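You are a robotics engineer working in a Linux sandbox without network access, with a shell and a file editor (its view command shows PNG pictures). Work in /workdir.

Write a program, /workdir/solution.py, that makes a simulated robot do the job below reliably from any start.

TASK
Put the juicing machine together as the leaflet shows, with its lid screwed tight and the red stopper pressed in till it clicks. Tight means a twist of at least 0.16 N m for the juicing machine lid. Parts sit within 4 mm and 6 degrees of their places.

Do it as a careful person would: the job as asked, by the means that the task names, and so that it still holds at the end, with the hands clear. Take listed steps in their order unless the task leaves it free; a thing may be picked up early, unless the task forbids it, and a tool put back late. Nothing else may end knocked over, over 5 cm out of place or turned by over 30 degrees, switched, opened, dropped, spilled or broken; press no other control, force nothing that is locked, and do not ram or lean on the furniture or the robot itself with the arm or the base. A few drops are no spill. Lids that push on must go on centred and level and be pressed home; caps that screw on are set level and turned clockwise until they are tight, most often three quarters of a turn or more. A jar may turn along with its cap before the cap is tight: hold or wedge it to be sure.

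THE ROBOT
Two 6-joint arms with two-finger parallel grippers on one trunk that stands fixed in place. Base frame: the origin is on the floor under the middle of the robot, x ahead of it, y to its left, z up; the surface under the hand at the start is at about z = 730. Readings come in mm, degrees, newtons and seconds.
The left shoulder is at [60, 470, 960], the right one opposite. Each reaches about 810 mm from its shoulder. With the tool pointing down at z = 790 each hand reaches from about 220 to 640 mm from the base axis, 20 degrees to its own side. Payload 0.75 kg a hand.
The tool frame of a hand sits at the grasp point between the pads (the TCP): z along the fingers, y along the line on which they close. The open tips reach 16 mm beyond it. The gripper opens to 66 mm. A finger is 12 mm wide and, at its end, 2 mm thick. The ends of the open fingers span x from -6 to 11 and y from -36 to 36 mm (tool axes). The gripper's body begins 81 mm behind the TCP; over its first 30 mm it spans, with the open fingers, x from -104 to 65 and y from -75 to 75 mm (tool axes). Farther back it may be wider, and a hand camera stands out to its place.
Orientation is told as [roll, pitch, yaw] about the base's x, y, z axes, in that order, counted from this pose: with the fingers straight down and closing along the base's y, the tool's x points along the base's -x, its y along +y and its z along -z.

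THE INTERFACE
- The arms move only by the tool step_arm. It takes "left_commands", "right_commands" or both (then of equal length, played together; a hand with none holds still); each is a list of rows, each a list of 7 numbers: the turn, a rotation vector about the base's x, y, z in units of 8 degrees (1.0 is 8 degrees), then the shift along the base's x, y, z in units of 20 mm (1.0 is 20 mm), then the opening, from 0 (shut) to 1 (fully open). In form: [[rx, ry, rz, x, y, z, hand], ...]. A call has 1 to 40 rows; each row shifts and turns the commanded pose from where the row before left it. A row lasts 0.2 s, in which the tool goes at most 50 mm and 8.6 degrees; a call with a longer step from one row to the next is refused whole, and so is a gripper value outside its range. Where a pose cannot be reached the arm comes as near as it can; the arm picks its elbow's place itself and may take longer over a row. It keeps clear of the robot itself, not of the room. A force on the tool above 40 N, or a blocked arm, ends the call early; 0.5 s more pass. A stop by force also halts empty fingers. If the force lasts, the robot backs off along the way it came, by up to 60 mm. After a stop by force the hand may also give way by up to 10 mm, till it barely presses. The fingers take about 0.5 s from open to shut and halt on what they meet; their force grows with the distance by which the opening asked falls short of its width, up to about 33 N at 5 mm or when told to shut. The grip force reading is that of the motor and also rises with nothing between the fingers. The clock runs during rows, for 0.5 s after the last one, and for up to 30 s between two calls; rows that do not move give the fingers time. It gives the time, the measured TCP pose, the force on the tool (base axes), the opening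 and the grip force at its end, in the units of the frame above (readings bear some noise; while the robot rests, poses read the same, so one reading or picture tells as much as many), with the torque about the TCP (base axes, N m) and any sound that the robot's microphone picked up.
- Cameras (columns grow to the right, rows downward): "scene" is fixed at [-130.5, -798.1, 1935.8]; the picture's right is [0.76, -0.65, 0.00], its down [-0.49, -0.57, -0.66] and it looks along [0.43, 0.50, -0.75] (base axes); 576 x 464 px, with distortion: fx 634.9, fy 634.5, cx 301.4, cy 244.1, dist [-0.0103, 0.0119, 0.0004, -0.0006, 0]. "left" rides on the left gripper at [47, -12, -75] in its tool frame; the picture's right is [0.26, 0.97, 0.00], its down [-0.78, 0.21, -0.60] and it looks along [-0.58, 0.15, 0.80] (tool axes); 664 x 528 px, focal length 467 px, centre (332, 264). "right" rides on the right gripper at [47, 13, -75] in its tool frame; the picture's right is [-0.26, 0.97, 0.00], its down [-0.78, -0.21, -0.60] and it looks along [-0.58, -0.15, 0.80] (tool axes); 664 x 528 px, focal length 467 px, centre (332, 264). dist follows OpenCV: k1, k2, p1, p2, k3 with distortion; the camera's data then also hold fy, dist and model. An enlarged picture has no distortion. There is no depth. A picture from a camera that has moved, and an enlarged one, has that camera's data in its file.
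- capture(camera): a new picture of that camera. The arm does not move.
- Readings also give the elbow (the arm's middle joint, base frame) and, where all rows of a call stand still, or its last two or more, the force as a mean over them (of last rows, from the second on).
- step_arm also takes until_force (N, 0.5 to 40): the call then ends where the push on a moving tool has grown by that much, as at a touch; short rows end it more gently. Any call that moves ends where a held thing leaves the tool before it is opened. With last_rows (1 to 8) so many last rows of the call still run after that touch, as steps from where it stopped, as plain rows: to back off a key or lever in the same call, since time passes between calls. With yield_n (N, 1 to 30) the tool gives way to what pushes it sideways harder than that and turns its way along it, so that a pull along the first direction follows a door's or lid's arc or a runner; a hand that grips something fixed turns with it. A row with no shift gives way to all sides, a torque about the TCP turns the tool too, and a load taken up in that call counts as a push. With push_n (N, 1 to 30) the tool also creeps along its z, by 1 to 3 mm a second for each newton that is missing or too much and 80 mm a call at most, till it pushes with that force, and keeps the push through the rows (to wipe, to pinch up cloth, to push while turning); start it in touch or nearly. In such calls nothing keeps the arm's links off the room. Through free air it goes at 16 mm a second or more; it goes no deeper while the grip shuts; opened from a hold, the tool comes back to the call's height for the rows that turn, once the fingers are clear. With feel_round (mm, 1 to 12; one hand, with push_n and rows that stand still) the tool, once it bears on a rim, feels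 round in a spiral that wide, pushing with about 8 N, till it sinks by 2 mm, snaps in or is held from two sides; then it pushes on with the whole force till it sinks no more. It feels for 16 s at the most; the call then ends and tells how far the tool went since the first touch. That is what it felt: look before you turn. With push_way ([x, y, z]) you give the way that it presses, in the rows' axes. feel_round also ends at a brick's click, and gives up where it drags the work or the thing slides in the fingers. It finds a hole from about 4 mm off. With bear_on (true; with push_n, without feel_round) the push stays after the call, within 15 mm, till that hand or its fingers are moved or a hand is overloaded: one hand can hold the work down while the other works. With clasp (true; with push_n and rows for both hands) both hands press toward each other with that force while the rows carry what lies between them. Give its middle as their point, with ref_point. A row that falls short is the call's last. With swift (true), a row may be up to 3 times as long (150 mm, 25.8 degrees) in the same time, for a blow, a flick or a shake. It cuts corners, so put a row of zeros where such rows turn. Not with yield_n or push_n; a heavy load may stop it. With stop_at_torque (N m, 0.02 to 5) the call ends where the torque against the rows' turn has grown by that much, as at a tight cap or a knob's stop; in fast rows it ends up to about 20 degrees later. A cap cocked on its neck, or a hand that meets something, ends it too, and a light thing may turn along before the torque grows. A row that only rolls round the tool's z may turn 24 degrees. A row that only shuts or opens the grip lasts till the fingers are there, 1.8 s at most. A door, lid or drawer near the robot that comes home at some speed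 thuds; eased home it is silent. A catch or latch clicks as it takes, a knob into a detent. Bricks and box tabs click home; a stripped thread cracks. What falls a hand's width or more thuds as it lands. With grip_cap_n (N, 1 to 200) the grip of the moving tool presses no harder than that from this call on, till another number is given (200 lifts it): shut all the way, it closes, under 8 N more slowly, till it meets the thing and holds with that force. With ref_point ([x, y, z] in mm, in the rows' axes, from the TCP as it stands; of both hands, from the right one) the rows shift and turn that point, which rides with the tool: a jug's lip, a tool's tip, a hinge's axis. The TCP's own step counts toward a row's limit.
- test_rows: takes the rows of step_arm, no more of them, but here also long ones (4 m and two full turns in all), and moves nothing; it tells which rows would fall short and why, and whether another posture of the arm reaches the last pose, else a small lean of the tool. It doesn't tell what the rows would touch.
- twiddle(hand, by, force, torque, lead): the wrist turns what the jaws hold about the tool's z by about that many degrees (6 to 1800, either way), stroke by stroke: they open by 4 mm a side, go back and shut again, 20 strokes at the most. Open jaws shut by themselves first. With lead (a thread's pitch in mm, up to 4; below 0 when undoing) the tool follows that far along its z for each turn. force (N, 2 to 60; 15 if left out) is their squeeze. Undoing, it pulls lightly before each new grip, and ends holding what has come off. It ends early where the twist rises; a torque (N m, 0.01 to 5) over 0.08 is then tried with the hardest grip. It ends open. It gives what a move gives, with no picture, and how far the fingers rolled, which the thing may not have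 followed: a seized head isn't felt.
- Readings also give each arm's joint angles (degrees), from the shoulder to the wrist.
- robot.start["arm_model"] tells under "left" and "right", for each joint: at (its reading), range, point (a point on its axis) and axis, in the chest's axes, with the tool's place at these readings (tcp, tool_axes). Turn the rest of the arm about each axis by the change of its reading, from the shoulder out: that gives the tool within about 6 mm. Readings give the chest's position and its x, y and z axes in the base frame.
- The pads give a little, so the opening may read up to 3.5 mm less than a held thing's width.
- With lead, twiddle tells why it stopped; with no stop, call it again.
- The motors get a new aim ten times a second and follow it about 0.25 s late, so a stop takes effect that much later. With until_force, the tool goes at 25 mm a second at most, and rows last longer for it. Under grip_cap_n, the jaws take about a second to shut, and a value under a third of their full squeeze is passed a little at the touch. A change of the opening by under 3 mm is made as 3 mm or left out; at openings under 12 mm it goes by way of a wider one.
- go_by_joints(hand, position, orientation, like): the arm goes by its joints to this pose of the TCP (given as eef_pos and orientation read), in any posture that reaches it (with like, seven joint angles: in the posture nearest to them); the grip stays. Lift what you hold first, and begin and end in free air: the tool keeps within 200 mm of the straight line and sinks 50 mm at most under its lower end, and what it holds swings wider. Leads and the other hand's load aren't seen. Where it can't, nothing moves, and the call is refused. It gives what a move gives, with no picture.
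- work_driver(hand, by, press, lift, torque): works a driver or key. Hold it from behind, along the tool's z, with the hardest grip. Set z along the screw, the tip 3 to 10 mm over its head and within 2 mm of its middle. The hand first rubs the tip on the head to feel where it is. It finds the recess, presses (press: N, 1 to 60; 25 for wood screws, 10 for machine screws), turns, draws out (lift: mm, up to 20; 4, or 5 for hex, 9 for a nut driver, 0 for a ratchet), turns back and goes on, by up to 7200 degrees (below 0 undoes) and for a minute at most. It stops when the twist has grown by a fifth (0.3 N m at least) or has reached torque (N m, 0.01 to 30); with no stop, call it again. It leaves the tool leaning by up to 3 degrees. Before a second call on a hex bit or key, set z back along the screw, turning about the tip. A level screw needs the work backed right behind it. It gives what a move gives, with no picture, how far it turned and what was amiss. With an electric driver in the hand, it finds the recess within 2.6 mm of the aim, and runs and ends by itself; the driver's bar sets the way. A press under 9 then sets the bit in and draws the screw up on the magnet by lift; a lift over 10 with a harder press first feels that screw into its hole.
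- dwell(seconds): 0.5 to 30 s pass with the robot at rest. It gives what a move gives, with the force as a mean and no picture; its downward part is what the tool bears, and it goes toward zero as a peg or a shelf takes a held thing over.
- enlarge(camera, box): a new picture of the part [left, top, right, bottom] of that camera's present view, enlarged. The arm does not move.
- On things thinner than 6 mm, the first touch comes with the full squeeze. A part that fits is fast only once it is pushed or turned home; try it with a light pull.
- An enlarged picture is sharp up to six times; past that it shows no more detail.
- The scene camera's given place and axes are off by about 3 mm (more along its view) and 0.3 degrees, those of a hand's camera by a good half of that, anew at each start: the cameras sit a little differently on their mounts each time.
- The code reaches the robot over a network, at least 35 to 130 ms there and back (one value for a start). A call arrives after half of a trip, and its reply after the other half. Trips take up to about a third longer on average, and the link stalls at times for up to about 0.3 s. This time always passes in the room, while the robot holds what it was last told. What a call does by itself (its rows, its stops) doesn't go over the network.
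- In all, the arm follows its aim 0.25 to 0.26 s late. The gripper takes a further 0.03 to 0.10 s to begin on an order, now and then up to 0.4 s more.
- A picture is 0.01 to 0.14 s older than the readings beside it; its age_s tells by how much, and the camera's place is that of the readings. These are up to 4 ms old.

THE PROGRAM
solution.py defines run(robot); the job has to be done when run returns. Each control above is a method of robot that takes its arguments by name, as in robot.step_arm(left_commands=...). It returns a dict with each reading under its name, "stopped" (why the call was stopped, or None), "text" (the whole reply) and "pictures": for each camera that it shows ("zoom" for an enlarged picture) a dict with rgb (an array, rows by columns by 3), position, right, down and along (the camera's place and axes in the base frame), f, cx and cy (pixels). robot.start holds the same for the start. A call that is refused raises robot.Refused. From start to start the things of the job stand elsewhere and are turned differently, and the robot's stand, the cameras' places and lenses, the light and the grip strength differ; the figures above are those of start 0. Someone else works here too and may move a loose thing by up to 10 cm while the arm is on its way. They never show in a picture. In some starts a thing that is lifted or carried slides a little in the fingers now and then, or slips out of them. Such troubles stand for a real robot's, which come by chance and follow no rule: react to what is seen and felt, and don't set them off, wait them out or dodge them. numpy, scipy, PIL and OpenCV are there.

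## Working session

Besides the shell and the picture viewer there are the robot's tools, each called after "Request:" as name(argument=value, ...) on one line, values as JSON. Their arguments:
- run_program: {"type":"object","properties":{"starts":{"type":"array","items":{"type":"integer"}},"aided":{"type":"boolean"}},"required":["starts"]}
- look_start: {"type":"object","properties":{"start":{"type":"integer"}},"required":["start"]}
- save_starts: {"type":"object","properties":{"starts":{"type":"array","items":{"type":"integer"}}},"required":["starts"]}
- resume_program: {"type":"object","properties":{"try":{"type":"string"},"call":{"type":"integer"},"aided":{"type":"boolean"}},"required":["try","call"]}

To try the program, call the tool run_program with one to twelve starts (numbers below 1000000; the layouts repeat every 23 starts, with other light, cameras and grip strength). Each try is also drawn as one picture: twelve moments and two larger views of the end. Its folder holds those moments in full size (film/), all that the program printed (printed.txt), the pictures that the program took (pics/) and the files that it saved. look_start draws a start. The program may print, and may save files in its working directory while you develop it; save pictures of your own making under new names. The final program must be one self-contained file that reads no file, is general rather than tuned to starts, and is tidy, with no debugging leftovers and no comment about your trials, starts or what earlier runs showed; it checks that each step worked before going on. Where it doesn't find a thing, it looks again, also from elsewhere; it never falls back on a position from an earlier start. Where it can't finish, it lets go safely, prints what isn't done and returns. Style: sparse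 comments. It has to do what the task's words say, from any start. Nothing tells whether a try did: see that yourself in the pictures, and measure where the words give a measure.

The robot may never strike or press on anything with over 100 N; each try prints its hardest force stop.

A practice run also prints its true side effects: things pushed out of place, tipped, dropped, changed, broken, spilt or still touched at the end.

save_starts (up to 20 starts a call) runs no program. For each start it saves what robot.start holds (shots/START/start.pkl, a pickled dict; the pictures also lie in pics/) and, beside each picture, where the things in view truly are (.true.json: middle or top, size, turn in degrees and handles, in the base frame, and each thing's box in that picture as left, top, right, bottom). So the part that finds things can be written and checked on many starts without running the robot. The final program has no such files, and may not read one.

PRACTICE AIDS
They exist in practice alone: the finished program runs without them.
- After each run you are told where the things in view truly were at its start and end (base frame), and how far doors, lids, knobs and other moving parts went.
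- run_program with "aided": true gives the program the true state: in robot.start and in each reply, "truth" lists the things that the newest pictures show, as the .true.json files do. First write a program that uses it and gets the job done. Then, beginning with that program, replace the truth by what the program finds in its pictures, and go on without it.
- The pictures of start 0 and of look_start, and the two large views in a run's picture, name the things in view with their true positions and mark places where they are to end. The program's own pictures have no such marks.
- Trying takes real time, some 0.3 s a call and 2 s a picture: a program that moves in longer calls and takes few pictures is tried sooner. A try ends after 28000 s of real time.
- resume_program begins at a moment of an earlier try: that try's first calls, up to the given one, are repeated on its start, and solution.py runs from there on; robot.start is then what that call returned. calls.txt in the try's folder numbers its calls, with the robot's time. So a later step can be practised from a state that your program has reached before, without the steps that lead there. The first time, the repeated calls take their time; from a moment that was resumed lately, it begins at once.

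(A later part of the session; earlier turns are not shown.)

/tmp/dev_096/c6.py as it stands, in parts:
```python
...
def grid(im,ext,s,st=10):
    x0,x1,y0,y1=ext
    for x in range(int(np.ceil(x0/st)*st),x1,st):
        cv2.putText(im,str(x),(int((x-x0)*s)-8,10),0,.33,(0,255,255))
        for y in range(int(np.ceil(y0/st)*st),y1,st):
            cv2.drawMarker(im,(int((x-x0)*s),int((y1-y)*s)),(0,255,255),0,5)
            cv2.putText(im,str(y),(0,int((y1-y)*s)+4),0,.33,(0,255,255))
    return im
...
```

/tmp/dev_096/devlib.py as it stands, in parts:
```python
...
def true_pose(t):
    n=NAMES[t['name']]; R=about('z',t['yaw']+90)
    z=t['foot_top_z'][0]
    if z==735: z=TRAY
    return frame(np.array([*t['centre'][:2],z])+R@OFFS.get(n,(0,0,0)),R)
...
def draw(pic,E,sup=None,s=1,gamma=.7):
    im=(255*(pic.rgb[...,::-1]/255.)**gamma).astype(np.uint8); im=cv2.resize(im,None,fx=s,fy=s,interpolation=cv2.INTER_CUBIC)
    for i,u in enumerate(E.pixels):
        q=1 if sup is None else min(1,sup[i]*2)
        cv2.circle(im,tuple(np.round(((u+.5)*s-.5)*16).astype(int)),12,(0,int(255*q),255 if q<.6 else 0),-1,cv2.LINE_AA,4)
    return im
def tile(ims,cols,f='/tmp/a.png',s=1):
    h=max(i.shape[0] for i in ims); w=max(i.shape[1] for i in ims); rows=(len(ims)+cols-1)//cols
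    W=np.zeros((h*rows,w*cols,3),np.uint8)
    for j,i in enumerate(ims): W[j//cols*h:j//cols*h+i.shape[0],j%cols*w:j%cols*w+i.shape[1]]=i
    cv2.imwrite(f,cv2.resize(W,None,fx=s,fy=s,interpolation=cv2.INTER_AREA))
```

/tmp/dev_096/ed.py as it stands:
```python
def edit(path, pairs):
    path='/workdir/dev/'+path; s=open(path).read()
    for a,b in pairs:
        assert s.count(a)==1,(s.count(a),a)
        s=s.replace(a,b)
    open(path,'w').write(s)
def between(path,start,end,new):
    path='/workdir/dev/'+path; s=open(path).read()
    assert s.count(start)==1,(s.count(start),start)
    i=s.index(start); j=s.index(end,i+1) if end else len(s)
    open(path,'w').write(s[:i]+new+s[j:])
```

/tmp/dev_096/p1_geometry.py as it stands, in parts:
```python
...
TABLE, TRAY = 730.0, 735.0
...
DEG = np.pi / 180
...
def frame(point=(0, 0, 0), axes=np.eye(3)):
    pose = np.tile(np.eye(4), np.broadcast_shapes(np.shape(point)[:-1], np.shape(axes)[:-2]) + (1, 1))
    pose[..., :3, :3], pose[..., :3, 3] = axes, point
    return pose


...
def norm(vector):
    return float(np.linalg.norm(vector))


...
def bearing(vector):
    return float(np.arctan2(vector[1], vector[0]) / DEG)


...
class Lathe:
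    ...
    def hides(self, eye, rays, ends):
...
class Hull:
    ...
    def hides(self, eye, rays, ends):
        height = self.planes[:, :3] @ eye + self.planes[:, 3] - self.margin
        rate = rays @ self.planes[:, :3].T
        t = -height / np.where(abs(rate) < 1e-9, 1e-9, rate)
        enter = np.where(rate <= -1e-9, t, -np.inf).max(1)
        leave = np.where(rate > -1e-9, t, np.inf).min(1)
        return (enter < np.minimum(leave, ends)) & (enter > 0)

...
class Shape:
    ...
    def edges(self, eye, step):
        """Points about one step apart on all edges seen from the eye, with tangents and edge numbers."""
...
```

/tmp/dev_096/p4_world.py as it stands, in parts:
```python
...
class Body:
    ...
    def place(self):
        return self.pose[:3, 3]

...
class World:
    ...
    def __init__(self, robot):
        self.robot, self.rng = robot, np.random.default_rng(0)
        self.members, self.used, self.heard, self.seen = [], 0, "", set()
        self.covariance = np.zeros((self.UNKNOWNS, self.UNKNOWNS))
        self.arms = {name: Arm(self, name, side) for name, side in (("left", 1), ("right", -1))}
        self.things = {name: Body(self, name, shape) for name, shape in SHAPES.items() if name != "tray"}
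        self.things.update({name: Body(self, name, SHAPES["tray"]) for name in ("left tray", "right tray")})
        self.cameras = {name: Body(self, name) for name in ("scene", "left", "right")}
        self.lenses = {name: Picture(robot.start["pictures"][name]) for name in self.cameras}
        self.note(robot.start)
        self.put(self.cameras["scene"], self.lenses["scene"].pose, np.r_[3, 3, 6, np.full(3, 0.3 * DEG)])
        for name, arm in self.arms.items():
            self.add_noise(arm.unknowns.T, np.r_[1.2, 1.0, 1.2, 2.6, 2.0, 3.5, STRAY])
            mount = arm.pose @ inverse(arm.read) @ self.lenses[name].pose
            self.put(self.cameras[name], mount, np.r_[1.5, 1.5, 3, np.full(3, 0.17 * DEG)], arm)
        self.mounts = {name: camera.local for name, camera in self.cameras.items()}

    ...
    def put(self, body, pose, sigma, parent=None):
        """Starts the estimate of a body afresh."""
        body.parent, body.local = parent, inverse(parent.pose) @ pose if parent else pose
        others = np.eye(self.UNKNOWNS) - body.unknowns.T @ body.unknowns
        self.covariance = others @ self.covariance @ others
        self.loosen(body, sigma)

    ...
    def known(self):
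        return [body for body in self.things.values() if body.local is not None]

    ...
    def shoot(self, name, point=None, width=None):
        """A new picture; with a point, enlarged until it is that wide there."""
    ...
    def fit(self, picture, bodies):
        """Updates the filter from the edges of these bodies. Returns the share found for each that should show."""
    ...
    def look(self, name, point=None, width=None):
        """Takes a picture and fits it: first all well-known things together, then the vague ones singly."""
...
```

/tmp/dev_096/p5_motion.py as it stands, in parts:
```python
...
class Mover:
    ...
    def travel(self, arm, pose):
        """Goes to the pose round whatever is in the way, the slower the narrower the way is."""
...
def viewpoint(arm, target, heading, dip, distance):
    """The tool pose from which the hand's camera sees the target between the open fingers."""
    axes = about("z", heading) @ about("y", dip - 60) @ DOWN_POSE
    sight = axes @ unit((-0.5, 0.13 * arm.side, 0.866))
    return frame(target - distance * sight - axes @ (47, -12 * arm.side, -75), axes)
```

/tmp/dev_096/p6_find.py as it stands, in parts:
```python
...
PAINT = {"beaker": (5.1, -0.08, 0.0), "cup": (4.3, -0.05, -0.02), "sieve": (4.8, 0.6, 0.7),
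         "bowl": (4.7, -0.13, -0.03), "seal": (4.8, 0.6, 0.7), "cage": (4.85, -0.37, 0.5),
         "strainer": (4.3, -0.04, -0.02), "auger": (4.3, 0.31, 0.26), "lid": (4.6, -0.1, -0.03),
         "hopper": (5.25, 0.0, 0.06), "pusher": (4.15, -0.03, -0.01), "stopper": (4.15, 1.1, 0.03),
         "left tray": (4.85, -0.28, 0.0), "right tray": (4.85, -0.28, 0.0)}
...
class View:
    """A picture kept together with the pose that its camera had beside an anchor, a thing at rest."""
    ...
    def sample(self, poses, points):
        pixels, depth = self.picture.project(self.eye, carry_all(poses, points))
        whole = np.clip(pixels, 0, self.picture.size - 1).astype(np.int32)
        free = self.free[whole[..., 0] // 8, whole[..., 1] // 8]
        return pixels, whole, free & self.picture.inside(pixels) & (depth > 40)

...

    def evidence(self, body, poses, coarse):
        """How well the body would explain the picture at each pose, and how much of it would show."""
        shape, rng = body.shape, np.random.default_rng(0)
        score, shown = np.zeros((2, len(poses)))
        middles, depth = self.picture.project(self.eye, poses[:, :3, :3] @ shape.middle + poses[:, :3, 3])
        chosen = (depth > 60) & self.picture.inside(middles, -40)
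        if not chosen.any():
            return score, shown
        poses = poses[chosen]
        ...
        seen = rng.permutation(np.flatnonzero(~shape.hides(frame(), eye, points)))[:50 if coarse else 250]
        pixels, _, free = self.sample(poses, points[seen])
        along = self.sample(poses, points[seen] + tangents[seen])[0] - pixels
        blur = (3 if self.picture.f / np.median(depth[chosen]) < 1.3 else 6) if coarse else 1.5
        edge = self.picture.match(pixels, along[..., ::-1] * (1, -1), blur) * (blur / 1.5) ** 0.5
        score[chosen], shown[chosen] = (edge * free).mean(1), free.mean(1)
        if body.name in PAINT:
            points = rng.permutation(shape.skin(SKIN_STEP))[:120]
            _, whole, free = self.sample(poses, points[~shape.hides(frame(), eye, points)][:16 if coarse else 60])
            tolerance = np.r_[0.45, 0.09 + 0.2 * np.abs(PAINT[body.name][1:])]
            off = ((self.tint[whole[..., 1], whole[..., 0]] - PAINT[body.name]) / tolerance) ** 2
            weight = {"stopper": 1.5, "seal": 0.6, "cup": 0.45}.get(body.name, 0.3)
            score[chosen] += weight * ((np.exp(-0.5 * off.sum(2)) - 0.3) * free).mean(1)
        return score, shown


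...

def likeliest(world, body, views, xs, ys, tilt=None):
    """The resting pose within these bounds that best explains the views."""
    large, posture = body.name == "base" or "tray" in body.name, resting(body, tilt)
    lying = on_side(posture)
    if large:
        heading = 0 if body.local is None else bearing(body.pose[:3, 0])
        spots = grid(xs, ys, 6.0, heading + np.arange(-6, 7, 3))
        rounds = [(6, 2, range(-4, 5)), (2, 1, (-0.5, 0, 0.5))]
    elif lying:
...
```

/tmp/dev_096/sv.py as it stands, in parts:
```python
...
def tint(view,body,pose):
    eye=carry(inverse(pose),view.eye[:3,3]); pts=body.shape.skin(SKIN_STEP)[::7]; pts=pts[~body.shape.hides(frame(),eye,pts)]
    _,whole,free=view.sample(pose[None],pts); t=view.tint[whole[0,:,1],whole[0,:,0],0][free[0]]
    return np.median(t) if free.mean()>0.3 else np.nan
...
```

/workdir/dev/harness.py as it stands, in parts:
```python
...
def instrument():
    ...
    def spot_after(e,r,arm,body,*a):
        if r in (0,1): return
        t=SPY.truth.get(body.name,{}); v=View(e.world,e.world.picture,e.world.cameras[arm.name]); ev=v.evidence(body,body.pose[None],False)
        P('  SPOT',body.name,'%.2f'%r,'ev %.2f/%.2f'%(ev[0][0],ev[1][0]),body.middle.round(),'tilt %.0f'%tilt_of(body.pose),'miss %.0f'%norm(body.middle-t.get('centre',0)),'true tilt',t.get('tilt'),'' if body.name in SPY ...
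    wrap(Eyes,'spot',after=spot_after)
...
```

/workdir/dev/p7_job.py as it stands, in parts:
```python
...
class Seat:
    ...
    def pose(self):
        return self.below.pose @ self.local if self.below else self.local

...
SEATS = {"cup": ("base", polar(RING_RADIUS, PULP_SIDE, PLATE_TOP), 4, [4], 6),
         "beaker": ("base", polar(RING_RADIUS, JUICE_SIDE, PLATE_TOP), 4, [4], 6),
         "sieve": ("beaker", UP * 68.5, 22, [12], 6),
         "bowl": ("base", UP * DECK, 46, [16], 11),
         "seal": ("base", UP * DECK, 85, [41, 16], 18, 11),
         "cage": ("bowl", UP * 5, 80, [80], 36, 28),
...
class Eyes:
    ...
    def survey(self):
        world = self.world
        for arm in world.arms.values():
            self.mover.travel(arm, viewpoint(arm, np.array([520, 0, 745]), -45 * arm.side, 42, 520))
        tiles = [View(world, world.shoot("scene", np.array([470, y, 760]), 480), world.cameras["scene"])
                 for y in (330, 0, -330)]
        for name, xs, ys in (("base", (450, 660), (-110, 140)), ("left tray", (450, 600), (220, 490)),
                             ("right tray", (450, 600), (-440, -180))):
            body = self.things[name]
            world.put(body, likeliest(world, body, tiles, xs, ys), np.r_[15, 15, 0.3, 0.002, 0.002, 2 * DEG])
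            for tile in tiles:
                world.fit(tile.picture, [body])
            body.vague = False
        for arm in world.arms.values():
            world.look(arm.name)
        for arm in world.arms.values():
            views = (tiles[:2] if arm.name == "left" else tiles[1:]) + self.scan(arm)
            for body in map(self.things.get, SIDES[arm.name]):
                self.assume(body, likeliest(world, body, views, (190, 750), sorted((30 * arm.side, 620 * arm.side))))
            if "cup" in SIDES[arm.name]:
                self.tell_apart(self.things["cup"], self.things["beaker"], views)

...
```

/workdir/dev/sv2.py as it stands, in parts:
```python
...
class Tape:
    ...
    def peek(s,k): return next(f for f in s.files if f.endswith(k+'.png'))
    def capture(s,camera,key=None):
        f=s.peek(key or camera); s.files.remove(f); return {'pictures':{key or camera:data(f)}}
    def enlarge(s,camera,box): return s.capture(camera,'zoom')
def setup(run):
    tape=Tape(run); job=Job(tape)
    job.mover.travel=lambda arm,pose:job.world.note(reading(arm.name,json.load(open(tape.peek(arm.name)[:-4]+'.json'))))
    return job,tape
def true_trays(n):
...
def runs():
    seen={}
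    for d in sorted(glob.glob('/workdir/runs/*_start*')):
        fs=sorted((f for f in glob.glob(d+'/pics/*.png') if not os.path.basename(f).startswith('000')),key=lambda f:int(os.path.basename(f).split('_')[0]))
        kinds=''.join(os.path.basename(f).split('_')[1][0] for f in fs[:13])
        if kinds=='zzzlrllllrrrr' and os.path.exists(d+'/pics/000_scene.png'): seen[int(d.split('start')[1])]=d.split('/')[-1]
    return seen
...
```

```bash
cd /workdir && cat > dev/t5.py <<'E'
from sv2 import *
def score(body,views,pose):
    s,n=np.sum([v.evidence(body,pose[None],False) for v in views],axis=0); return float(s[0]/(n[0]+0.6))
R=list(runs().values()); part=int(sys.argv[1])
for run in R[part::2]:
    job,tape=setup(run); w=job.world; T=true_trays(int(run.split('start')[1]))
    first=w.lenses['scene']; first.camera=w.cameras['scene']; start=View(w,first,w.cameras['scene'])
    for arm in w.arms.values(): job.mover.travel(arm,None)
    tiles=[View(w,w.shoot('scene',np.array([470,y,760]),480),w.cameras['scene']) for y in (330,0,-330)]
    b=w.things['base']; w.put(b,likeliest(w,b,tiles,(450,660),(-110,140)),np.r_[15,15,0.3,0.002,0.002,2*DEG])
    for t in tiles: w.fit(t.picture,[b])
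    b.vague=False; hands=[]
    for arm in w.arms.values():
        w.look(arm.name); hands.append(View(w,w.picture,b))
    out=[]
    for n,k,ys in(('left tray','trayL',(220,490)),('right tray','trayR',(-440,-180))):
        body=w.things[n]; ref=likeliest(w,body,tiles+[start]+hands,(450,600),ys)
        x,y=ref[:2,3]
        out.append('%s %s'%(k,ref[:2,3].round())+(' err %.0f'%norm(ref[:2,3]-T[k]['centre'][:2]) if k in T else ''))
        for views in (tiles,tiles+[start],tiles+[start]+hands):
            good=score(body,views,likeliest(w,body,views,(x-10,x+11),(y-10,y+11)))
            rivals=[likeliest(w,body,views,xs,yy) for xs,yy in(((450,x-30),ys),((x+30,600),ys),((450,600),(ys[0],y-30)),((450,600),(y+30,ys[1]))) if xs[1]>xs[0] and yy[1]>yy[0]]
            out.append('%.2f/%.2f'%(good,max(score(body,views,p) for p in rivals)))
    print(run,*out,flush=True)
E
cd dev; (timeout 560 python3 t5.py 0 > /tmp/t5a.txt 2>&1 &  timeout 560 python3 t5.py 1 > /tmp/t5b.txt 2>&1; wait); cat /tmp/t5a.txt /tmp/t5b.txt | head -50
```

```text
092_start216 trayL [490. 302.] 0.31/0.29 0.39/0.33 0.38/0.34 trayR [ 510. -375.] 0.37/0.24 0.41/0.24 0.38/0.23
078_start221 trayL [503. 314.] err 8 0.41/0.32 0.46/0.35 0.43/0.36 trayR [ 501. -317.] err 6 0.38/0.22 0.39/0.23 0.41/0.26
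078_start223 trayL [545. 437.] 0.35/0.26 0.38/0.26 0.34/0.24 trayR [ 550. -209.] err 8 0.34/0.25 0.40/0.29 0.40/0.31
092_start225 trayL [534. 397.] 0.31/0.18 0.36/0.22 0.34/0.23 trayR [ 565. -313.] err 2 0.33/0.26 0.32/0.24 0.36/0.21
078_start227 trayL [493. 303.] err 6 0.24/0.16 0.32/0.22 0.29/0.21 trayR [ 500. -340.] err 2 0.37/0.28 0.39/0.29 0.36/0.26
078_start229 trayL [545. 268.] err 3 0.35/0.26 0.39/0.28 0.39/0.29 trayR [ 549. -361.] 0.22/0.16 0.25/0.17 0.28/0.20
084_start231 trayL [551. 380.] err 8 0.30/0.18 0.33/0.20 0.32/0.20 trayR [ 566. -281.] err 8 0.25/0.14 0.26/0.14 0.30/0.18
084_start233 trayL [498. 302.] err 5 0.44/0.27 0.48/0.30 0.46/0.32 trayR [ 502. -367.] err 7 0.39/0.27 0.39/0.28 0.38/0.27
084_start235 trayL [538. 406.] err 1 0.37/0.22 0.43/0.26 0.38/0.25 trayR [ 544. -264.] err 1 0.26/0.20 0.27/0.20 0.31/0.20
084_start237 trayL [460. 367.] err 75 0.15/0.18 0.18/0.20 0.19/0.18 trayR [ 556. -279.] err 7 0.37/0.21 0.39/0.23 0.41/0.26
084_start239 trayL [493. 298.] 0.33/0.21 0.39/0.25 0.38/0.28 trayR [ 511. -378.] 0.34/0.25 0.40/0.28 0.38/0.25
084_start241 trayL [546. 367.] 0.36/0.24 0.42/0.30 0.37/0.26 trayR [ 544. -260.] err 5 0.36/0.26 0.36/0.26 0.37/0.24
092_start201 trayL [502. 261.] err 8 0.43/0.34 0.46/0.36 0.46/0.38 trayR [ 501. -368.] err 7 0.27/0.18 0.29/0.19 0.29/0.19
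093_start244 trayL [506. 313.] err 11 0.43/0.33 0.45/0.35 0.43/0.37 trayR [ 502. -316.] err 7 0.33/0.21 0.37/0.22 0.42/0.26
096_start246 trayL [544. 435.] 0.30/0.20 0.37/0.25 0.33/0.24 trayR [ 547. -213.] err 3 0.13/0.15 0.15/0.13 0.20/0.16
093_start248 trayL [537. 399.] 0.34/0.21 0.40/0.28 0.37/0.25 trayR [ 566. -312.] err 3 0.33/0.26 0.32/0.22 0.36/0.21
093_start250 trayL [497. 305.] err 6 0.20/0.16 0.21/0.16 0.22/0.18 trayR [ 503. -340.] err 4 0.30/0.20 0.33/0.22 0.34/0.22
093_start252 trayL [549. 264.] err 4 0.36/0.26 0.41/0.31 0.42/0.32 trayR [ 550. -366.] 0.24/0.19 0.31/0.22 0.32/0.21
093_start259 trayL [490. 289.] err 4 0.29/0.21 0.35/0.28 0.31/0.25 trayR [ 502. -369.] err 6 0.28/0.18 0.33/0.20 0.32/0.20
078_start217 trayL [501. 259.] err 8 0.34/0.22 0.38/0.26 0.35/0.25 trayR [ 524. -375.] err 8 0.18/0.15 0.18/0.15 0.18/0.13
078_start222 trayL [532. 265.] err 2 0.37/0.20 0.41/0.23 0.41/0.26 trayR [ 557. -385.] err 5 0.22/0.16 0.24/0.16 0.26/0.19
078_start224 trayL [498. 259.] err 7 0.19/0.10 0.21/0.11 0.24/0.15 trayR [ 498. -370.] err 6 0.25/0.16 0.26/0.16 0.26/0.15
078_start226 trayL [496. 313.] 0.29/0.19 0.36/0.24 0.32/0.21 trayR [ 509. -328.] err 2 0.30/0.18 0.36/0.24 0.36/0.25
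078_start228 trayL [497. 320.] err 5 0.32/0.21 0.36/0.23 0.36/0.25 trayR [ 514. -311.] err 7 0.26/0.20 0.30/0.20 0.32/0.24
091_start230 trayL [500. 318.] 0.41/0.27 0.46/0.31 0.43/0.31 trayR [ 513. -330.] err 11 0.36/0.24 0.38/0.26 0.40/0.24
084_start232 trayL [532. 439.] 0.29/0.18 0.39/0.26 0.35/0.25 trayR [ 546. -249.] err 3 0.34/0.17 0.32/0.16 0.33/0.19
084_start234 trayL [544. 370.] 0.41/0.32 0.47/0.35 0.41/0.33 trayR [ 551. -326.] err 4 0.34/0.21 0.35/0.24 0.40/0.25
084_start236 trayL [499. 294.] err 9 0.29/0.17 0.33/0.21 0.35/0.24 trayR [ 515. -372.] err 10 0.21/0.22 0.24/0.21 0.25/0.21
084_start238 trayL [495. 265.] err 0 0.29/0.29 0.35/0.32 0.35/0.32 trayR [ 514. -371.] err 3 0.31/0.22 0.33/0.20 0.31/0.20
084_start240 trayL [501. 259.] err 8 0.30/0.25 0.35/0.29 0.34/0.28 trayR [ 523. -376.] err 7 0.24/0.16 0.29/0.18 0.28/0.16
084_start242 trayL [541. 385.] err 5 0.37/0.26 0.43/0.29 0.39/0.26 trayR [ 568. -276.] err 6 0.34/0.25 0.33/0.25 0.35/0.23
093_start243 trayL [494. 269.] err 4 0.32/0.24 0.41/0.33 0.40/0.33 trayR [ 502. -394.] err 3 0.30/0.21 0.34/0.19 0.34/0.20
093_start245 trayL [524. 265.] err 6 0.22/0.16 0.28/0.22 0.31/0.26 trayR [ 550. -389.] err 4 0.24/0.17 0.29/0.19 0.29/0.19
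093_start247 trayL [502. 258.] err 10 0.46/0.33 0.53/0.38 0.52/0.38 trayR [ 502. -371.] err 9 0.35/0.26 0.38/0.28 0.36/0.26
093_start249 trayL [500. 315.] 0.38/0.24 0.43/0.27 0.40/0.27 trayR [ 512. -326.] err 5 0.16/0.16 0.19/0.16 0.23/0.14
093_start251 trayL [500. 315.] err 5 0.43/0.28 0.46/0.32 0.42/0.31 trayR [ 518. -317.] err 5 0.32/0.24 0.32/0.22 0.34/0.24
093_start253 trayL [503. 323.] 0.21/0.18 0.29/0.23 0.30/0.25 trayR [ 511. -324.] err 10 0.35/0.30 0.42/0.34 0.42/0.33
```

```bash
cd /workdir && python3 - <<'E'
import sys; sys.path.insert(0,'/workdir/dev')
from sv2 import *
ims=[]
for run,k in (('084_start237',0),('096_start246',2),('093_start249',2),('084_start238',0),('084_start236',2),('078_start217',2)):
    t=Tape(run); side='left' if k==0 else 'right'
    fs=[f for f in t.files if f.endswith(side+'.png')]
    for f in (t.files[k],fs[1],fs[2]):
        im=cv2.imread(f); ims.append(cv2.resize(im,(400,320),interpolation=cv2.INTER_AREA))
tile([np.hstack(ims[i:i+3]) for i in range(0,18,3)],1,'/tmp/a.png',0.85)
E
```

```text
(no output)
```

View /tmp/a.png

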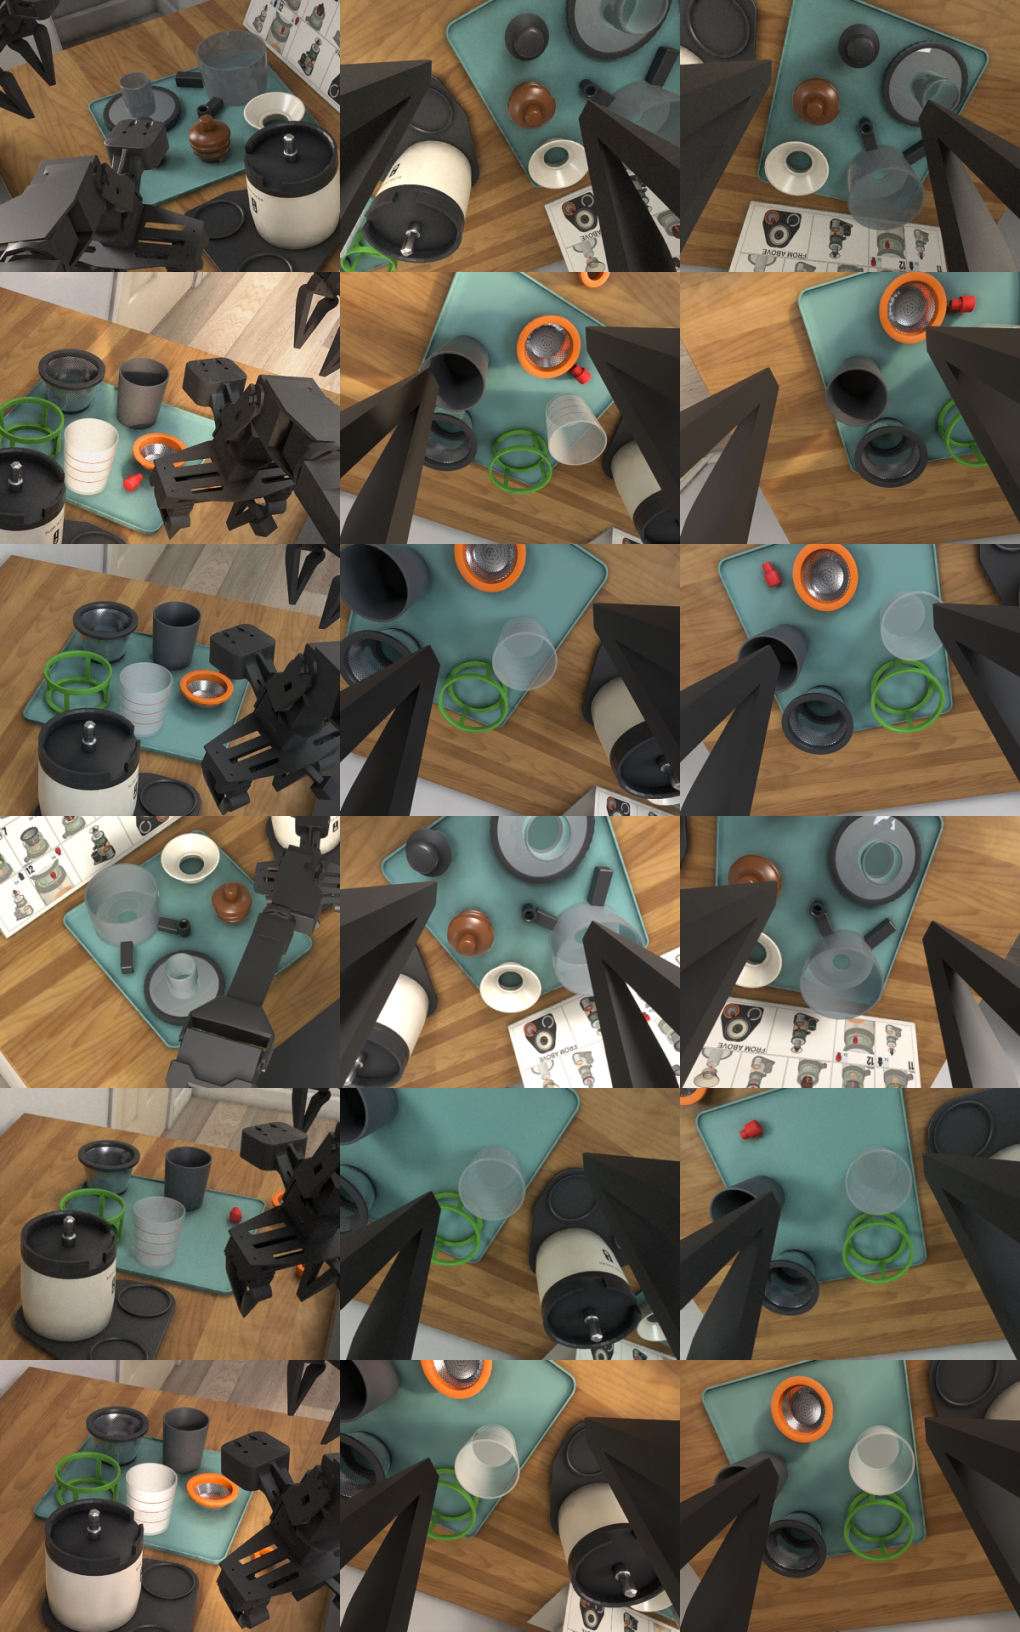

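```bash
cd /workdir && cat > dev/t6.py <<'E'
from sv2 import *
def tray_middle(tray, views, xs, ys):
    cells = grid((xs[0] - 175, xs[1] + 175), (ys[0] - 160, ys[1] + 160), 5.0, [TRAY])
    votes = np.zeros(len(cells))
    for view in views:
        _, whole, free = view.sample(frame()[None], cells)
        votes += (likeness(view,tray,whole) * free)[0] if MODE==0 else 0
        if MODE==1: votes=np.maximum(votes,(likeness(view,tray,whole) * free)[0])
    columns = len(np.unique(cells[:, 0]))
    sums=cv2.blur(votes.reshape(-1, columns), (70, 64), borderType=cv2.BORDER_CONSTANT)
    return cells[sums.argmax()],votes.reshape(-1,columns)
def likeness(view,body,whole):
    tolerance = np.r_[0.6, 0.09 + 0.2 * np.abs(PAINT[body.name][1:])]
    off = ((view.tint[whole[..., 1], whole[..., 0]] - PAINT[body.name]) / tolerance) ** 2
    return np.exp(-0.5 * off.sum(2))
R=list(runs().values()); part=int(sys.argv[1]); ims=[]
for run in R[part::2]:
    job,tape=setup(run); w=job.world; T=true_trays(int(run.split('start')[1]))
    first=w.lenses['scene']; first.camera=w.cameras['scene']; start=View(w,first,w.cameras['scene'])
    for arm in w.arms.values(): job.mover.travel(arm,None)
    tiles=[View(w,w.shoot('scene',np.array([470,y,760]),480),w.cameras['scene']) for y in (330,0,-330)]
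    b=w.things['base']; w.put(b,likeliest(w,b,tiles,(450,660),(-110,140)),np.r_[15,15,0.3,0.002,0.002,2*DEG])
    for t in tiles: w.fit(t.picture,[b])
    b.vague=False; hands=[]
    for arm in w.arms.values():
        w.look(arm.name); hands.append(View(w,w.picture,b))
    out=[]
    for n,k,ys in(('left tray','trayL',(220,490)),('right tray','trayR',(-440,-180))):
        body=w.things[n]; ref=np.array(T[k]['centre'][:2]) if k in T else likeliest(w,body,tiles+[start]+hands,(450,600),ys)[:2,3]
        scan=[]
        for i in range(4):
            arm=w.arms[n.split()[0]]; job.mover.travel(arm,None); w.look(arm.name); scan.append(View(w,w.picture,b))
        out.append('| %s'%k)
        for views in (tiles+[start]+hands,tiles+hands+scan):
          for MODE in (0,1):
            at,im=tray_middle(body,views,(450,600),ys); out.append('%4.0f%4.0f '%tuple(at[:2]-ref))
            if MODE==1 and len(ims)<48: ims.append(np.dstack([np.uint8(255*im/im.max())]*3))
    print(run,*out,flush=True)
if part==0: tile(ims,8,'/tmp/a.png',1.3)
E
cd dev; (timeout 560 python3 t6.py 0 > /tmp/t5a.txt 2>&1 &  timeout 560 python3 t6.py 1 > /tmp/t5b.txt 2>&1; wait); cat /tmp/t5a.txt /tmp/t5b.txt | head -50
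```

```text
092_start216 | trayL    0  -2     0  -2     5   3     5   3  | trayR   -3   3    -3   3     2   3    -3  -2 
078_start221 | trayL    5   5     5   5     5   5     5   5  | trayR    0   5     5   5     5   5     5   5 
078_start223 | trayL    0  -2     0   3     0  -2     0   3  | trayR    5  10     5  10     5   5     5   5 
092_start225 | trayL    1   3     1   3     1   3     1   8  | trayR   -3   3    -3   3    -3   3    -3   3 
078_start227 | trayL   -7   1    -7   1     3   1    -2   6  | trayR    1   3     1   3     1   3     1   3 
078_start229 | trayL    5   5     5   5     5   5     5  10  | trayR   -2   4     3  -1    -2  -1    -2  -1 
084_start231 | trayL   12   4    12   4    12   4    12   4  | trayR   12   8    12   8    12   8    12   3 
084_start233 | trayL    7  -4     7   1     7   1     7   1  | trayR    5   5     5   5     5   5     5   5 
084_start235 | trayL   -3   0    -3   5     2   0     2   5  | trayR    0   5     0   5     0   5     5   5 
084_start237 | trayL   20   5    20  10    10   5    10  10  | trayR    0   7     0   7     5   7     5   7 
084_start239 | trayL   -3   2    -3   2     2   2    -3   2  | trayR    3   3     3  -2     3   3     3  -2 
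084_start241 | trayL   -1   3    -1   3    -1   3    -1   3  | trayR   -5   5    -5   0    -5   5    -5   5 
092_start201 | trayL   10  -5    10  -5    10   0    10   0  | trayR    5   0     5   0     5   0     5   0 
093_start244 | trayL    5   5     5   5     5   5     5   5  | trayR    5   5     5   5     5   5     5   5 
096_start246 | trayL    1   5     1   5    -4   5    -4   5  | trayR    0   5     0   5     0   5     0   5 
093_start248 | trayL   -2   1    -2   1    -2   1    -2   6  | trayR    2   3     2   3     2   3     2   3 
093_start250 | trayL    3   1     3   1     3   1     3   6  | trayR    1   3     6   3     6   3     6   3 
093_start252 | trayL   10   0    10   0    10   0    10   0  | trayR    0   5     0   5     0   5     0   5 
093_start259 | trayL    5   2     5   2     5   7     5   7  | trayR    0   4     0   4     5   4     5   4 
078_start217 | trayL   10  -5    10  -5    10   0    10   0  | trayR    3   2     3   2     3   2     3  -3 
078_start222 | trayL    0   0     0   0     0   5     0   5  | trayR    6  14     6   9     6  14     6   9 
078_start224 | trayL    5  -5     5  -5    10  -5    10   0  | trayR    5   0     5   0     5   0     5   0 
078_start226 | trayL    4   7     4   7     4   7     4   7  | trayR    3   3     3   3     3   3     3   3 
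078_start228 | trayL    5   5     5   5     5   5     5  10  | trayR    2   8     2   8     2   8     7   8 
091_start230 | trayL    0   2     0   7     5   7     5   7  | trayR    3   3     3   3     8   3     3   3 
084_start232 | trayL    3   1     8   1     3   1     3   6  | trayR   -9   5    -4   5    -4   0    -4   0 
084_start234 | trayL    1   0     1   0     1   0     1   5  | trayR   -2   2    -2   2    -2   2    -2  -3 
084_start236 | trayL   10   7    10   7    10   7    10   7  | trayR   10   4    10   4    10   4    10   4 
084_start238 | trayL   10   0    10   0    10   5    10   5  | trayR    4   6     4   1     4   6     4   1 
084_start240 | trayL    5  -5     5  -5    10   0     5   0  | trayR    3   2     3  -3     3  -3     3  -3 
084_start242 | trayL    3   2     3   2     3   2     3   7  | trayR   -2   5     3   5     3   5     3   5 
093_start243 | trayL    5   1     5   6     5   6     5   6  | trayR   -3   7    -3   7    -3   7    -3   2 
093_start245 | trayL   -5   0    -5   0    -5   5    -5   5  | trayR   -9   9    -9   9     1  14     1   9 
093_start247 | trayL   10  -5    10  -5    10  -5    10   0  | trayR    5   0     5   0    10   0     5   0 
093_start249 | trayL    0   5     0   5     0   5     0   5  | trayR   -2   8    -2   3     3   3     3   3 
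093_start251 | trayL    5   5     5   5     5   5     5   5  | trayR    2   8     2   3     2   8     2   3 
093_start253 | trayL    2   2    -3   2     7   2     2   2  | trayR    3   3     3   3     8   3     3   3 
```

```bash
cd /workdir/dev && python3 - <<'E'
s=open('t6.py').read()
s=s.replace("""        for i in range(4):
            arm=w.arms[n.split()[0]]; job.mover.travel(arm,None); w.look(arm.name); scan.append(View(w,w.picture,b))
""","").replace("for views in (tiles+[start]+hands,tiles+hands+scan):","for views in (tiles,tiles+[start],tiles+[start]+raw,tiles+hands):").replace("for MODE in (0,1):","for MODE in (0,):")
s=s.replace("""        w.look(arm.name); hands.append(View(w,w.picture,b))
""","""        p=w.shoot(arm.name); v=View(w,p,b); raw.append(v); f=w.fit(p,[b]); hands.append(View(w,p,b)); fs.append(round(f.get(b,-1),2))
""").replace("hands=[]","hands=[]; raw=[]; fs=[]").replace("print(run,*out","print(run,fs,*out").replace("if part==0: tile","if 0: tile")
open('t7.py','w').write(s)
E
(timeout 560 python3 t7.py 0 > /tmp/t5a.txt 2>&1 &  timeout 560 python3 t7.py 1 > /tmp/t5b.txt 2>&1; wait); cat /tmp/t5a.txt /tmp/t5b.txt | sed 's/np.float64//g' | head -50
```

```text
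092_start216 [(0.55), (0.57)] | trayL    5   3     0   3     5  -2    15  -2  | trayR    5  10     0  10     0  10     5  10 
078_start221 [(0.58), (0.53)] | trayL   10   0    10   0    10   0    10   0  | trayR   10   5    10   5    10   5    15   5 
078_start223 [(0.53), (0.57)] | trayL    5  -2     5  -2     5  -7     5  -2  | trayR   10  10    10  10    10   5    10  10 
092_start225 [(0.47), (0.57)] | trayL    1   3     1   3     1  -2     1   3  | trayR    2   3     2   3     2   3     2   3 
078_start227 [(0.55), (0.56)] | trayL    3  -4     3  -4     3  -9     3  -4  | trayR    1   3     1  -2     6  -2     1   3 
078_start229 [(0.56), (0.57)] | trayL    5   5     5   5     5   5     5   5  | trayR    1   1     1   1     1  31     6   1 
084_start231 [(0.51), (0.53)] | trayL    7  -1     7  -1     7  -1    12  -1  | trayR   12   8    12   8     7   8    12   8 
084_start233 [(0.58), (0.52)] | trayL    7  -4     7  -4     7  -4     7  -4  | trayR   10   0    10   0    10   0    10   5 
084_start235 [(0.6), (0.43)] | trayL   -3   0     2   5     2   5     2  -5  | trayR    0   0     0   0     0   5     0   5 
084_start237 [(0.49), (0.5)] | trayL   25  10    25   5    25   5    25   5  | trayR   10   7     5   7     5  12    10  12 
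084_start239 [(0.51), (0.54)] | trayL    2   7     2   2     2   2     2   2  | trayR    4   3     4   3     4   3     4   3 
084_start241 [(0.56), (0.54)] | trayL   -1   3    -1   3    -1   3    -1   3  | trayR    0   5     0   5     0   5     0   5 
092_start201 [(0.57), (0.51)] | trayL   10  -5    10  -5    10   0    10  -5  | trayR   10   0    10   0    10   5    10   0 
093_start244 [(0.54), (0.57)] | trayL   15   0    15   0    15  -5    15   0  | trayR   10   0    10   0    10   0    15   5 
096_start246 [(0.58), (0.56)] | trayL    1   0     1   0     1   0     6   0  | trayR    5   0     5   5     5   0     5   5 
093_start248 [(0.53), (0.53)] | trayL    3   1     3   1     3   1     3   1  | trayR    2   3     2   3     2   3     7   3 
093_start250 [(0.6), (0.52)] | trayL    8  -4     8  -4     8  -9     8  -4  | trayR    6   3     6   3     6   3    11   3 
093_start252 [(0.49), (0.56)] | trayL    5   0     5   0     5   0     5   0  | trayR    0   1     0   1     0   6     0   1 
093_start259 [(0.54), (0.55)] | trayL    0   2     5   2    10   2     5   2  | trayR    0   4     0   4     0   9     0   9 
078_start217 [(0.52), (0.62)] | trayL   10  -5    10  -5    10  -5    10  -5  | trayR    8   2     8   2     8   7    13   2 
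078_start222 [(0.49), (0.55)] | trayL    5   0     5   5     5   0     5   0  | trayR   11  19     6  19    11  14    11  19 
078_start224 [(0.53), (0.49)] | trayL    5   0     5   0     5   0     5  -5  | trayR    5   0     5   0     5  10    10   0 
078_start226 [(0.44), (0.58)] | trayL   -1   7    -1   7     4   7     4   2  | trayR    3   3     3   3     3   3     8   3 
078_start228 [(0.59), (0.59)] | trayL    5   5     5   5     5   5     5   5  | trayR    2  13     2  13     2  13     2  13 
091_start230 [(0.58), (0.6)] | trayL    5  -3     0   2     5  -3     5  -3  | trayR   13  -2    13  -2    13  -2    13   3 
084_start232 [(0.46), (0.47)] | trayL   -3   1    -3   1     2   1     2   1  | trayR  -14   0   -14   0   -14  10    -9   5 
084_start234 [(0.53), (0.5)] | trayL    1   0     1   0     1   0     1   0  | trayR    3   2     3   2     3   2     3   2 
084_start236 [(0.52), (0.51)] | trayL   10   2    10   7    10   2    15   2  | trayR   15   4    10   4    15   4    20   4 
084_start238 [(0.55), (0.5)] | trayL   10   0    10   0    10   0    20   0  | trayR    4  66     4   6     9   6     9  11 
084_start240 [(0.53), (0.61)] | trayL   10  -5    10  -5    10  -5    10  -5  | trayR    8   2     8   2     8   2    13   2 
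084_start242 [(0.49), (0.45)] | trayL    3  -3     3   2     8  -3     8  -3  | trayR    3  -5     3   0     3   0     3   0 
093_start243 [(0.61), (0.5)] | trayL   15   1    10   1    10   1    15   1  | trayR    2   7     2   7     2  17     2   7 
093_start245 [(0.52), (0.59)] | trayL   -5   0    -5   0    -5   0     0   0  | trayR  -14   4   -14   4    -9   9    -4   9 
093_start247 [(0.5), (0.45)] | trayL   10  -5    10  -5    10  -5    15  -5  | trayR   10  -5    10  -5    10   0    15   0 
093_start249 [(0.54), (0.6)] | trayL    0   0     0   0     0   0     5   0  | trayR    8   8     3   3     8   8     8   8 
093_start251 [(0.56), (0.57)] | trayL    5   0     5   0     5   0     5   0  | trayR    7   3     7   3     7   3     7   3 
093_start253 [(0.53), (0.57)] | trayL    2   7     2   7     2   2     7   2  | trayR    8   3     8   3     8   8    13   8 
```

```bash
cd /workdir/dev && python3 - <<'E'
from ed import edit
edit('p6_find.py',[
('''    def evidence(self, body, poses, coarse):''',
'''    def likeness(self, body, poses, points):
        """How near the colour at each point is to the body's, and whether the point shows."""
        _, whole, free = self.sample(poses, points)
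        tolerance = np.r_[0.45, 0.09 + 0.2 * np.abs(PAINT[body.name][1:])]
        off = ((self.tint[whole[..., 1], whole[..., 0]] - PAINT[body.name]) / tolerance) ** 2
        return np.exp(-0.5 * off.sum(2)), free

    def evidence(self, body, poses, coarse):'''),
('''            _, whole, free = self.sample(poses, points[~shape.hides(frame(), eye, points)][:16 if coarse else 60])
            tolerance = np.r_[0.45, 0.09 + 0.2 * np.abs(PAINT[body.name][1:])]
            off = ((self.tint[whole[..., 1], whole[..., 0]] - PAINT[body.name]) / tolerance) ** 2
''','''            alike, free = self.likeness(body, poses, points[~shape.hides(frame(), eye, points)][:16 if coarse else 60])
'''),
('''((np.exp(-0.5 * off.sum(2)) - 0.3) * free)''','''((alike - 0.3) * free)'''),
('''def likeliest(world''','''def tray_bounds(tray, views, side):
    """Bounds for a tray's middle, round the spot where it would cover the most of its colour on this side."""
    xs, ys = (250, 800), sorted((20 * side, 680 * side))
    cells = grid(xs, ys, 5.0, [TRAY])
    votes = sum(np.multiply(*view.likeness(tray, frame()[None], cells)) for view in views)
    cover = cv2.blur(votes.reshape(-1, (xs[1] - xs[0]) // 5), (70, 64), borderType=cv2.BORDER_CONSTANT)
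    return cells[cover.argmax(), :2, None] + (-36, 37)


def likeliest(world'''),
])
edit('p4_world.py',[
('''        self.mounts = {name''','''        self.mounts = {name'''),
])
edit('p7_job.py',[
('''        world = self.world
        for arm in world.arms.values():
            self.mover.travel(arm, viewpoint(arm, np.array([520, 0, 745]), -45 * arm.side, 42, 520))
        tiles = [View(world, world.shoot("scene", np.array([470, y, 760]), 480), world.cameras["scene"])
                 for y in (330, 0, -330)]
        for name, xs, ys in (("base", (450, 660), (-110, 140)), ("left tray", (450, 600), (220, 490)),
                             ("right tray", (450, 600), (-440, -180))):
            body = self.things[name]
            world.put(body, likeliest(world, body, tiles, xs, ys), np.r_[15, 15, 0.3, 0.002, 0.002, 2 * DEG])
''','''        world, scene = self.world, self.world.cameras["scene"]
        overview = [View(world, world.shoot("scene"), scene)]
        for arm in world.arms.values():
            self.mover.travel(arm, viewpoint(arm, np.array([520, 0, 745]), -45 * arm.side, 42, 520))
        tiles = [View(world, world.shoot("scene", np.array([470, y, 760]), 480), scene) for y in (330, 0, -330)]
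        for name, side in (("base", 0), ("left tray", 1), ("right tray", -1)):
            body, views = self.things[name], overview + tiles
            bounds = tray_bounds(body, views, side) if side else ((450, 660), (-110, 140))
            world.put(body, likeliest(world, body, views, *bounds), np.r_[15, 15, 0.3, 0.002, 0.002, 2 * DEG])
''')])
s=open('sv2.py').read()
s=s.replace("""    def capture(s,camera,key=None):
""","""    def capture(s,camera,key=None):
        if camera=='scene' and not key: return s.start
""")
open('sv2.py','w').write(s)
E
cat > t8.py <<'E'
from sv2 import *
R=list(runs().values()); part=int(sys.argv[1])
for run in R[part::2]:
    job,tape=setup(run); w=job.world; T=true_trays(int(run.split('start')[1])); shares={}
    real=w.look
    def look(*a):
        f=real(*a)
        for b,v in f.items(): shares.setdefault(b.name,[]).append(int(100*v))
        return f
    w.look=look; job.eyes.survey(); out=[]
    for n,k in(('base','base'),('left tray','trayL'),('right tray','trayR')):
        b=w.things[n]; out.append('%s %s %s'%(k,'%.0f'%norm((b.place-true_pose(T[k])[:3,3])[:2]) if k in T else '?',shares.get(n)))
    off={n:round(norm((job.things[n].middle-T[n]['centre'])[:2])) for n in SEATS if n in T and n!='bowl'}
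    print(run,*out,{n:v for n,v in off.items() if v>12} or '',flush=True)
E
(timeout 570 python3 t8.py 0 > /tmp/t5a.txt 2>&1 &  timeout 570 python3 t8.py 1 > /tmp/t5b.txt 2>&1; wait); cat /tmp/t5a.txt /tmp/t5b.txt | sed 's/, / /g' | head -50
```

```text
092_start216 base 2 [54 56 54 57 52 54 53 51] trayL ? [66 25 50 45 64 60] trayR ? [43 62 66 50 35 62] 
078_start221 base 2 [57 49 60 55 49 57 53 47] trayL 0 [54 29 57 48 62 51] trayR 2 [42 56 28 27 23 50] 
078_start223 base 6 [52 56 53 25 36 53 55] trayL ? [47 25 49 64 61 38] trayR 4 [28 31 26 53 57 67 50] 
092_start225 base 2 [45 54 48 34 45 52 28 59] trayL ? [64 33 64 56 57 40] trayR 2 [36 50 28 41 52 59 62] 
078_start227 base 3 [54 52 52 44 32 53 53 61] trayL 4 [18 20 44 40 58 46] trayR 4 [36 51 47 43 0 46] 
078_start229 base 3 [52 54 57 64 50 49 53 56] trayL 2 [51 33 59 60 68 58 39] trayR ? [41 69 74 59 61 58] 
084_start231 base 5 [51 52 51 51 52 54 51] trayL 7 [71 33 60 61 66 48] trayR 4 [38 74 32 52 0 62 48] 
084_start233 base 1 [56 48 55 51 48 34 56] trayL 1 [60 32 59 48 61 49] trayR 3 [37 74 59 48 28 62] 
084_start235 base 1 [59 42 60 51 57 43 50 46] trayL 0 [45 21 70 63 67 69] trayR 2 [41 45 29 40 36 64 40] 
084_start237 base 1 [48 45 48 45 39 50 47 46] trayL 4 [56 27 54 49 62 49] trayR 2 [34 65 32 48 42 62 49] 
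084_start239 base 3 [46 53 49 20 44 54 51 51] trayL ? [65 24 55 42 60 52] trayR ? [42 68 58 57 40 52] 
084_start241 base 5 [55 50 57 55 45 51 54 49] trayL ? [47 28 59 61 70 47] trayR 6 [41 65 51 40 55 56] {'stopper': 23}
092_start201 base 5 [56 48 53 73 61 51 53 55] trayL 6 [79 32 51 60 75 62 44] trayR 7 [33 53 50 46 36 49] 
093_start244 base 1 [52 56 57 50 52 56 53 52] trayL 1 [63 31 58 44 54 50] trayR 1 [47 56 37 31 30 51] 
096_start246 base 5 [54 54 52 37 79 55 56 47] trayL ? [67 29 72 65 64 45] trayR 4 [36 47 24 48 46 56 52] 
093_start248 base 2 [52 52 51 40 51 47 48 58] trayL ? [65 31 60 59 64 34] trayR 0 [40 59 31 55 53 57 56] 
093_start250 base 4 [57 52 54 62 61 46 47 51] trayL 4 [77 22 60 44 60 58] trayR 3 [38 71 43 44 54 49] 
093_start252 base 3 [47 55 53 72 53 50 47 57] trayL 4 [60 31 60 56 67 51 35] trayR ? [38 83 72 64 67 54] {'stopper': 15}
093_start259 base 9 [47 0 53 0 32 43] trayL 1 [23 0 30 0 0 58 0] trayR 10 [22 0 0 59 50 56] 
078_start217 base 5 [50 61 55 50 45 52 0 52] trayL 6 [49 28 50 58 75 54 43] trayR 5 [38 77 66 0 42 64] 
078_start222 base 2 [46 54 53 76 58 54 36 57] trayL 2 [50 30 55 56 69 48] trayR 1 [36 63 52 54 51 57] 
078_start224 base 8 [50 45 51 58 54 48 51 48] trayL 7 [65 32 50 59 76 55 49] trayR 6 [35 79 64 44 33 58] 
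078_start226 base 2 [42 51 50 49 48 54 44 52] trayL ? [57 25 47 40 53 44] trayR 2 [30 84 26 50 44 0 56] 
078_start228 base 4 [57 58 55 74 59 54 72 56] trayL 4 [55 30 61 49 59 59] trayR 4 [38 82 51 53 63 48] 
091_start230 base 4 [58 59 53 65 54 53 60 49] trayL ? [55 26 59 45 59 59] trayR 4 [41 45 46 35 37 46] 
084_start232 base 4 [44 45 48 40 42 43 24] trayL ? [35 29 46 54 54 44] trayR 6 [41 58 34 52 40 65 56] 
084_start234 base 6 [52 48 53 57 47 48 28 40] trayL ? [56 24 64 57 65 54] trayR 6 [38 70 37 44 51 58 49] 
084_start236 base 3 [51 49 49 54 52 36 49] trayL 4 [62 28 55 45 60 56] trayR 3 [34 70 56 59 49 50] 
084_start238 base 6 [54 48 56 52 54 47 47 55] trayL 7 [61 30 53 55 77 60 45] trayR 8 [38 53 51 46 36 66] 
084_start240 base 7 [51 59 55 60 49 56 40 50] trayL 8 [58 24 53 55 74 60 44] trayR 6 [39 37 44 60 53 34] 
084_start242 base 2 [46 42 46 37 37 50 31 43] trayL 1 [61 28 54 56 64 48] trayR 1 [30 64 36 42 50 57 50] 
093_start243 base 4 [54 49 58 69 64 51 46 47] trayL 2 [72 23 58 57 72 56 37] trayR 5 [45 69 50 56 44 47] 
093_start245 base 4 [49 57 54 76 53 57 42 61] trayL 7 [63 32 62 57 67 59] trayR 4 [38 81 67 57 50 59] 
093_start247 base 7 [49 38 47 50 41 44 47] trayL 8 [70 25 49 56 71 53] trayR 7 [34 40 38 33 29 35] 
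093_start249 base 2 [52 54 51 51 53 56 48 49] trayL ? [60 29 47 45 60 51] trayR 4 [36 85 35 52 42 0 63] 
093_start251 base 3 [55 51 55 70 59 54 54 44] trayL 3 [43 27 58 47 61 50] trayR 3 [35 74 44 54 62 43] 
093_start253 base 5 [48 56 50 57 46 52 52 51] trayL ? [56 24 52 38 53 52] trayR 5 [36 70 61 37 43 51] 
```

```bash
cd /workdir/dev && cat > t9.py <<'E'
from sv2 import *
run=sys.argv[1]
job,tape=setup(run); w=job.world; T=true_trays(int(run.split('start')[1])); ims=[]
real=w.look
def look(*a):
    f=real(*a); print(a,{b.name:int(100*v) for b,v in f.items()},w.arms[a[0]].offsets.round(1))
    e,_=w.edges(w.picture,w.known()); ims.append(draw(w.picture,e))
    return f
w.look=look; job.eyes.survey(); tile(ims,4,'/tmp/a.png',0.55)
for n in ('base','left tray','right tray'): print(n,w.things[n].place.round(),bearing(w.things[n].pose[:3,0]))
print([(k,T[k]['centre'],T[k]['yaw']) for k in('base','trayL','trayR')])
E
python3 t9.py 093_start259
```

```text
('left',) {'base': 47, 'left tray': 23, 'right tray': 22} [-2.1 -0.9  0.4 -0.4 -0.1 -2.6]
('right',) {'base': 0, 'left tray': 0, 'right tray': 0} [0. 0. 0. 0. 0. 0.]
('left',) {'base': 53, 'left tray': 30} [-2.5 -0.4  0.3 -0.3 -0.3 -2.7]
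('left',) {'left tray': 0} [-2.5 -0.4  0.3 -0.3 -0.3 -2.7]
('left',) {'left tray': 0} [-2.5 -0.4  0.3 -0.3 -0.3 -2.7]
('left',) {'left tray': 58} [-1.9 -0.   0.1 -0.6 -0.7 -1.6]
('right',) {'base': 0, 'left tray': 0, 'right tray': 0} [ 0.  0.  0. -0.  0.  0.]
('right',) {'base': 32, 'right tray': 59} [ 0.8  0.1  0.1  0.3 -0.2  1.1]
('right',) {'right tray': 50} [ 0.9 -0.1  0.6  0.  -0.5  1.2]
('right',) {'base': 43, 'right tray': 56} [ 0.4  0.1  0.2  0.1 -0.7  0.6]
base [554. -54. 730.] 2.7760459864262534
left tray [491. 293. 730.] -3.258506565702247
right tray [ 500. -366.  730.] 0.3425425817805981
[('base', [521.0, -64.0, 823.0], -88.0), ('trayL', [490.0, 293.0, 734.0], -93.0), ('trayR', [505.0, -374.0, 734.0], -90.0)]
```

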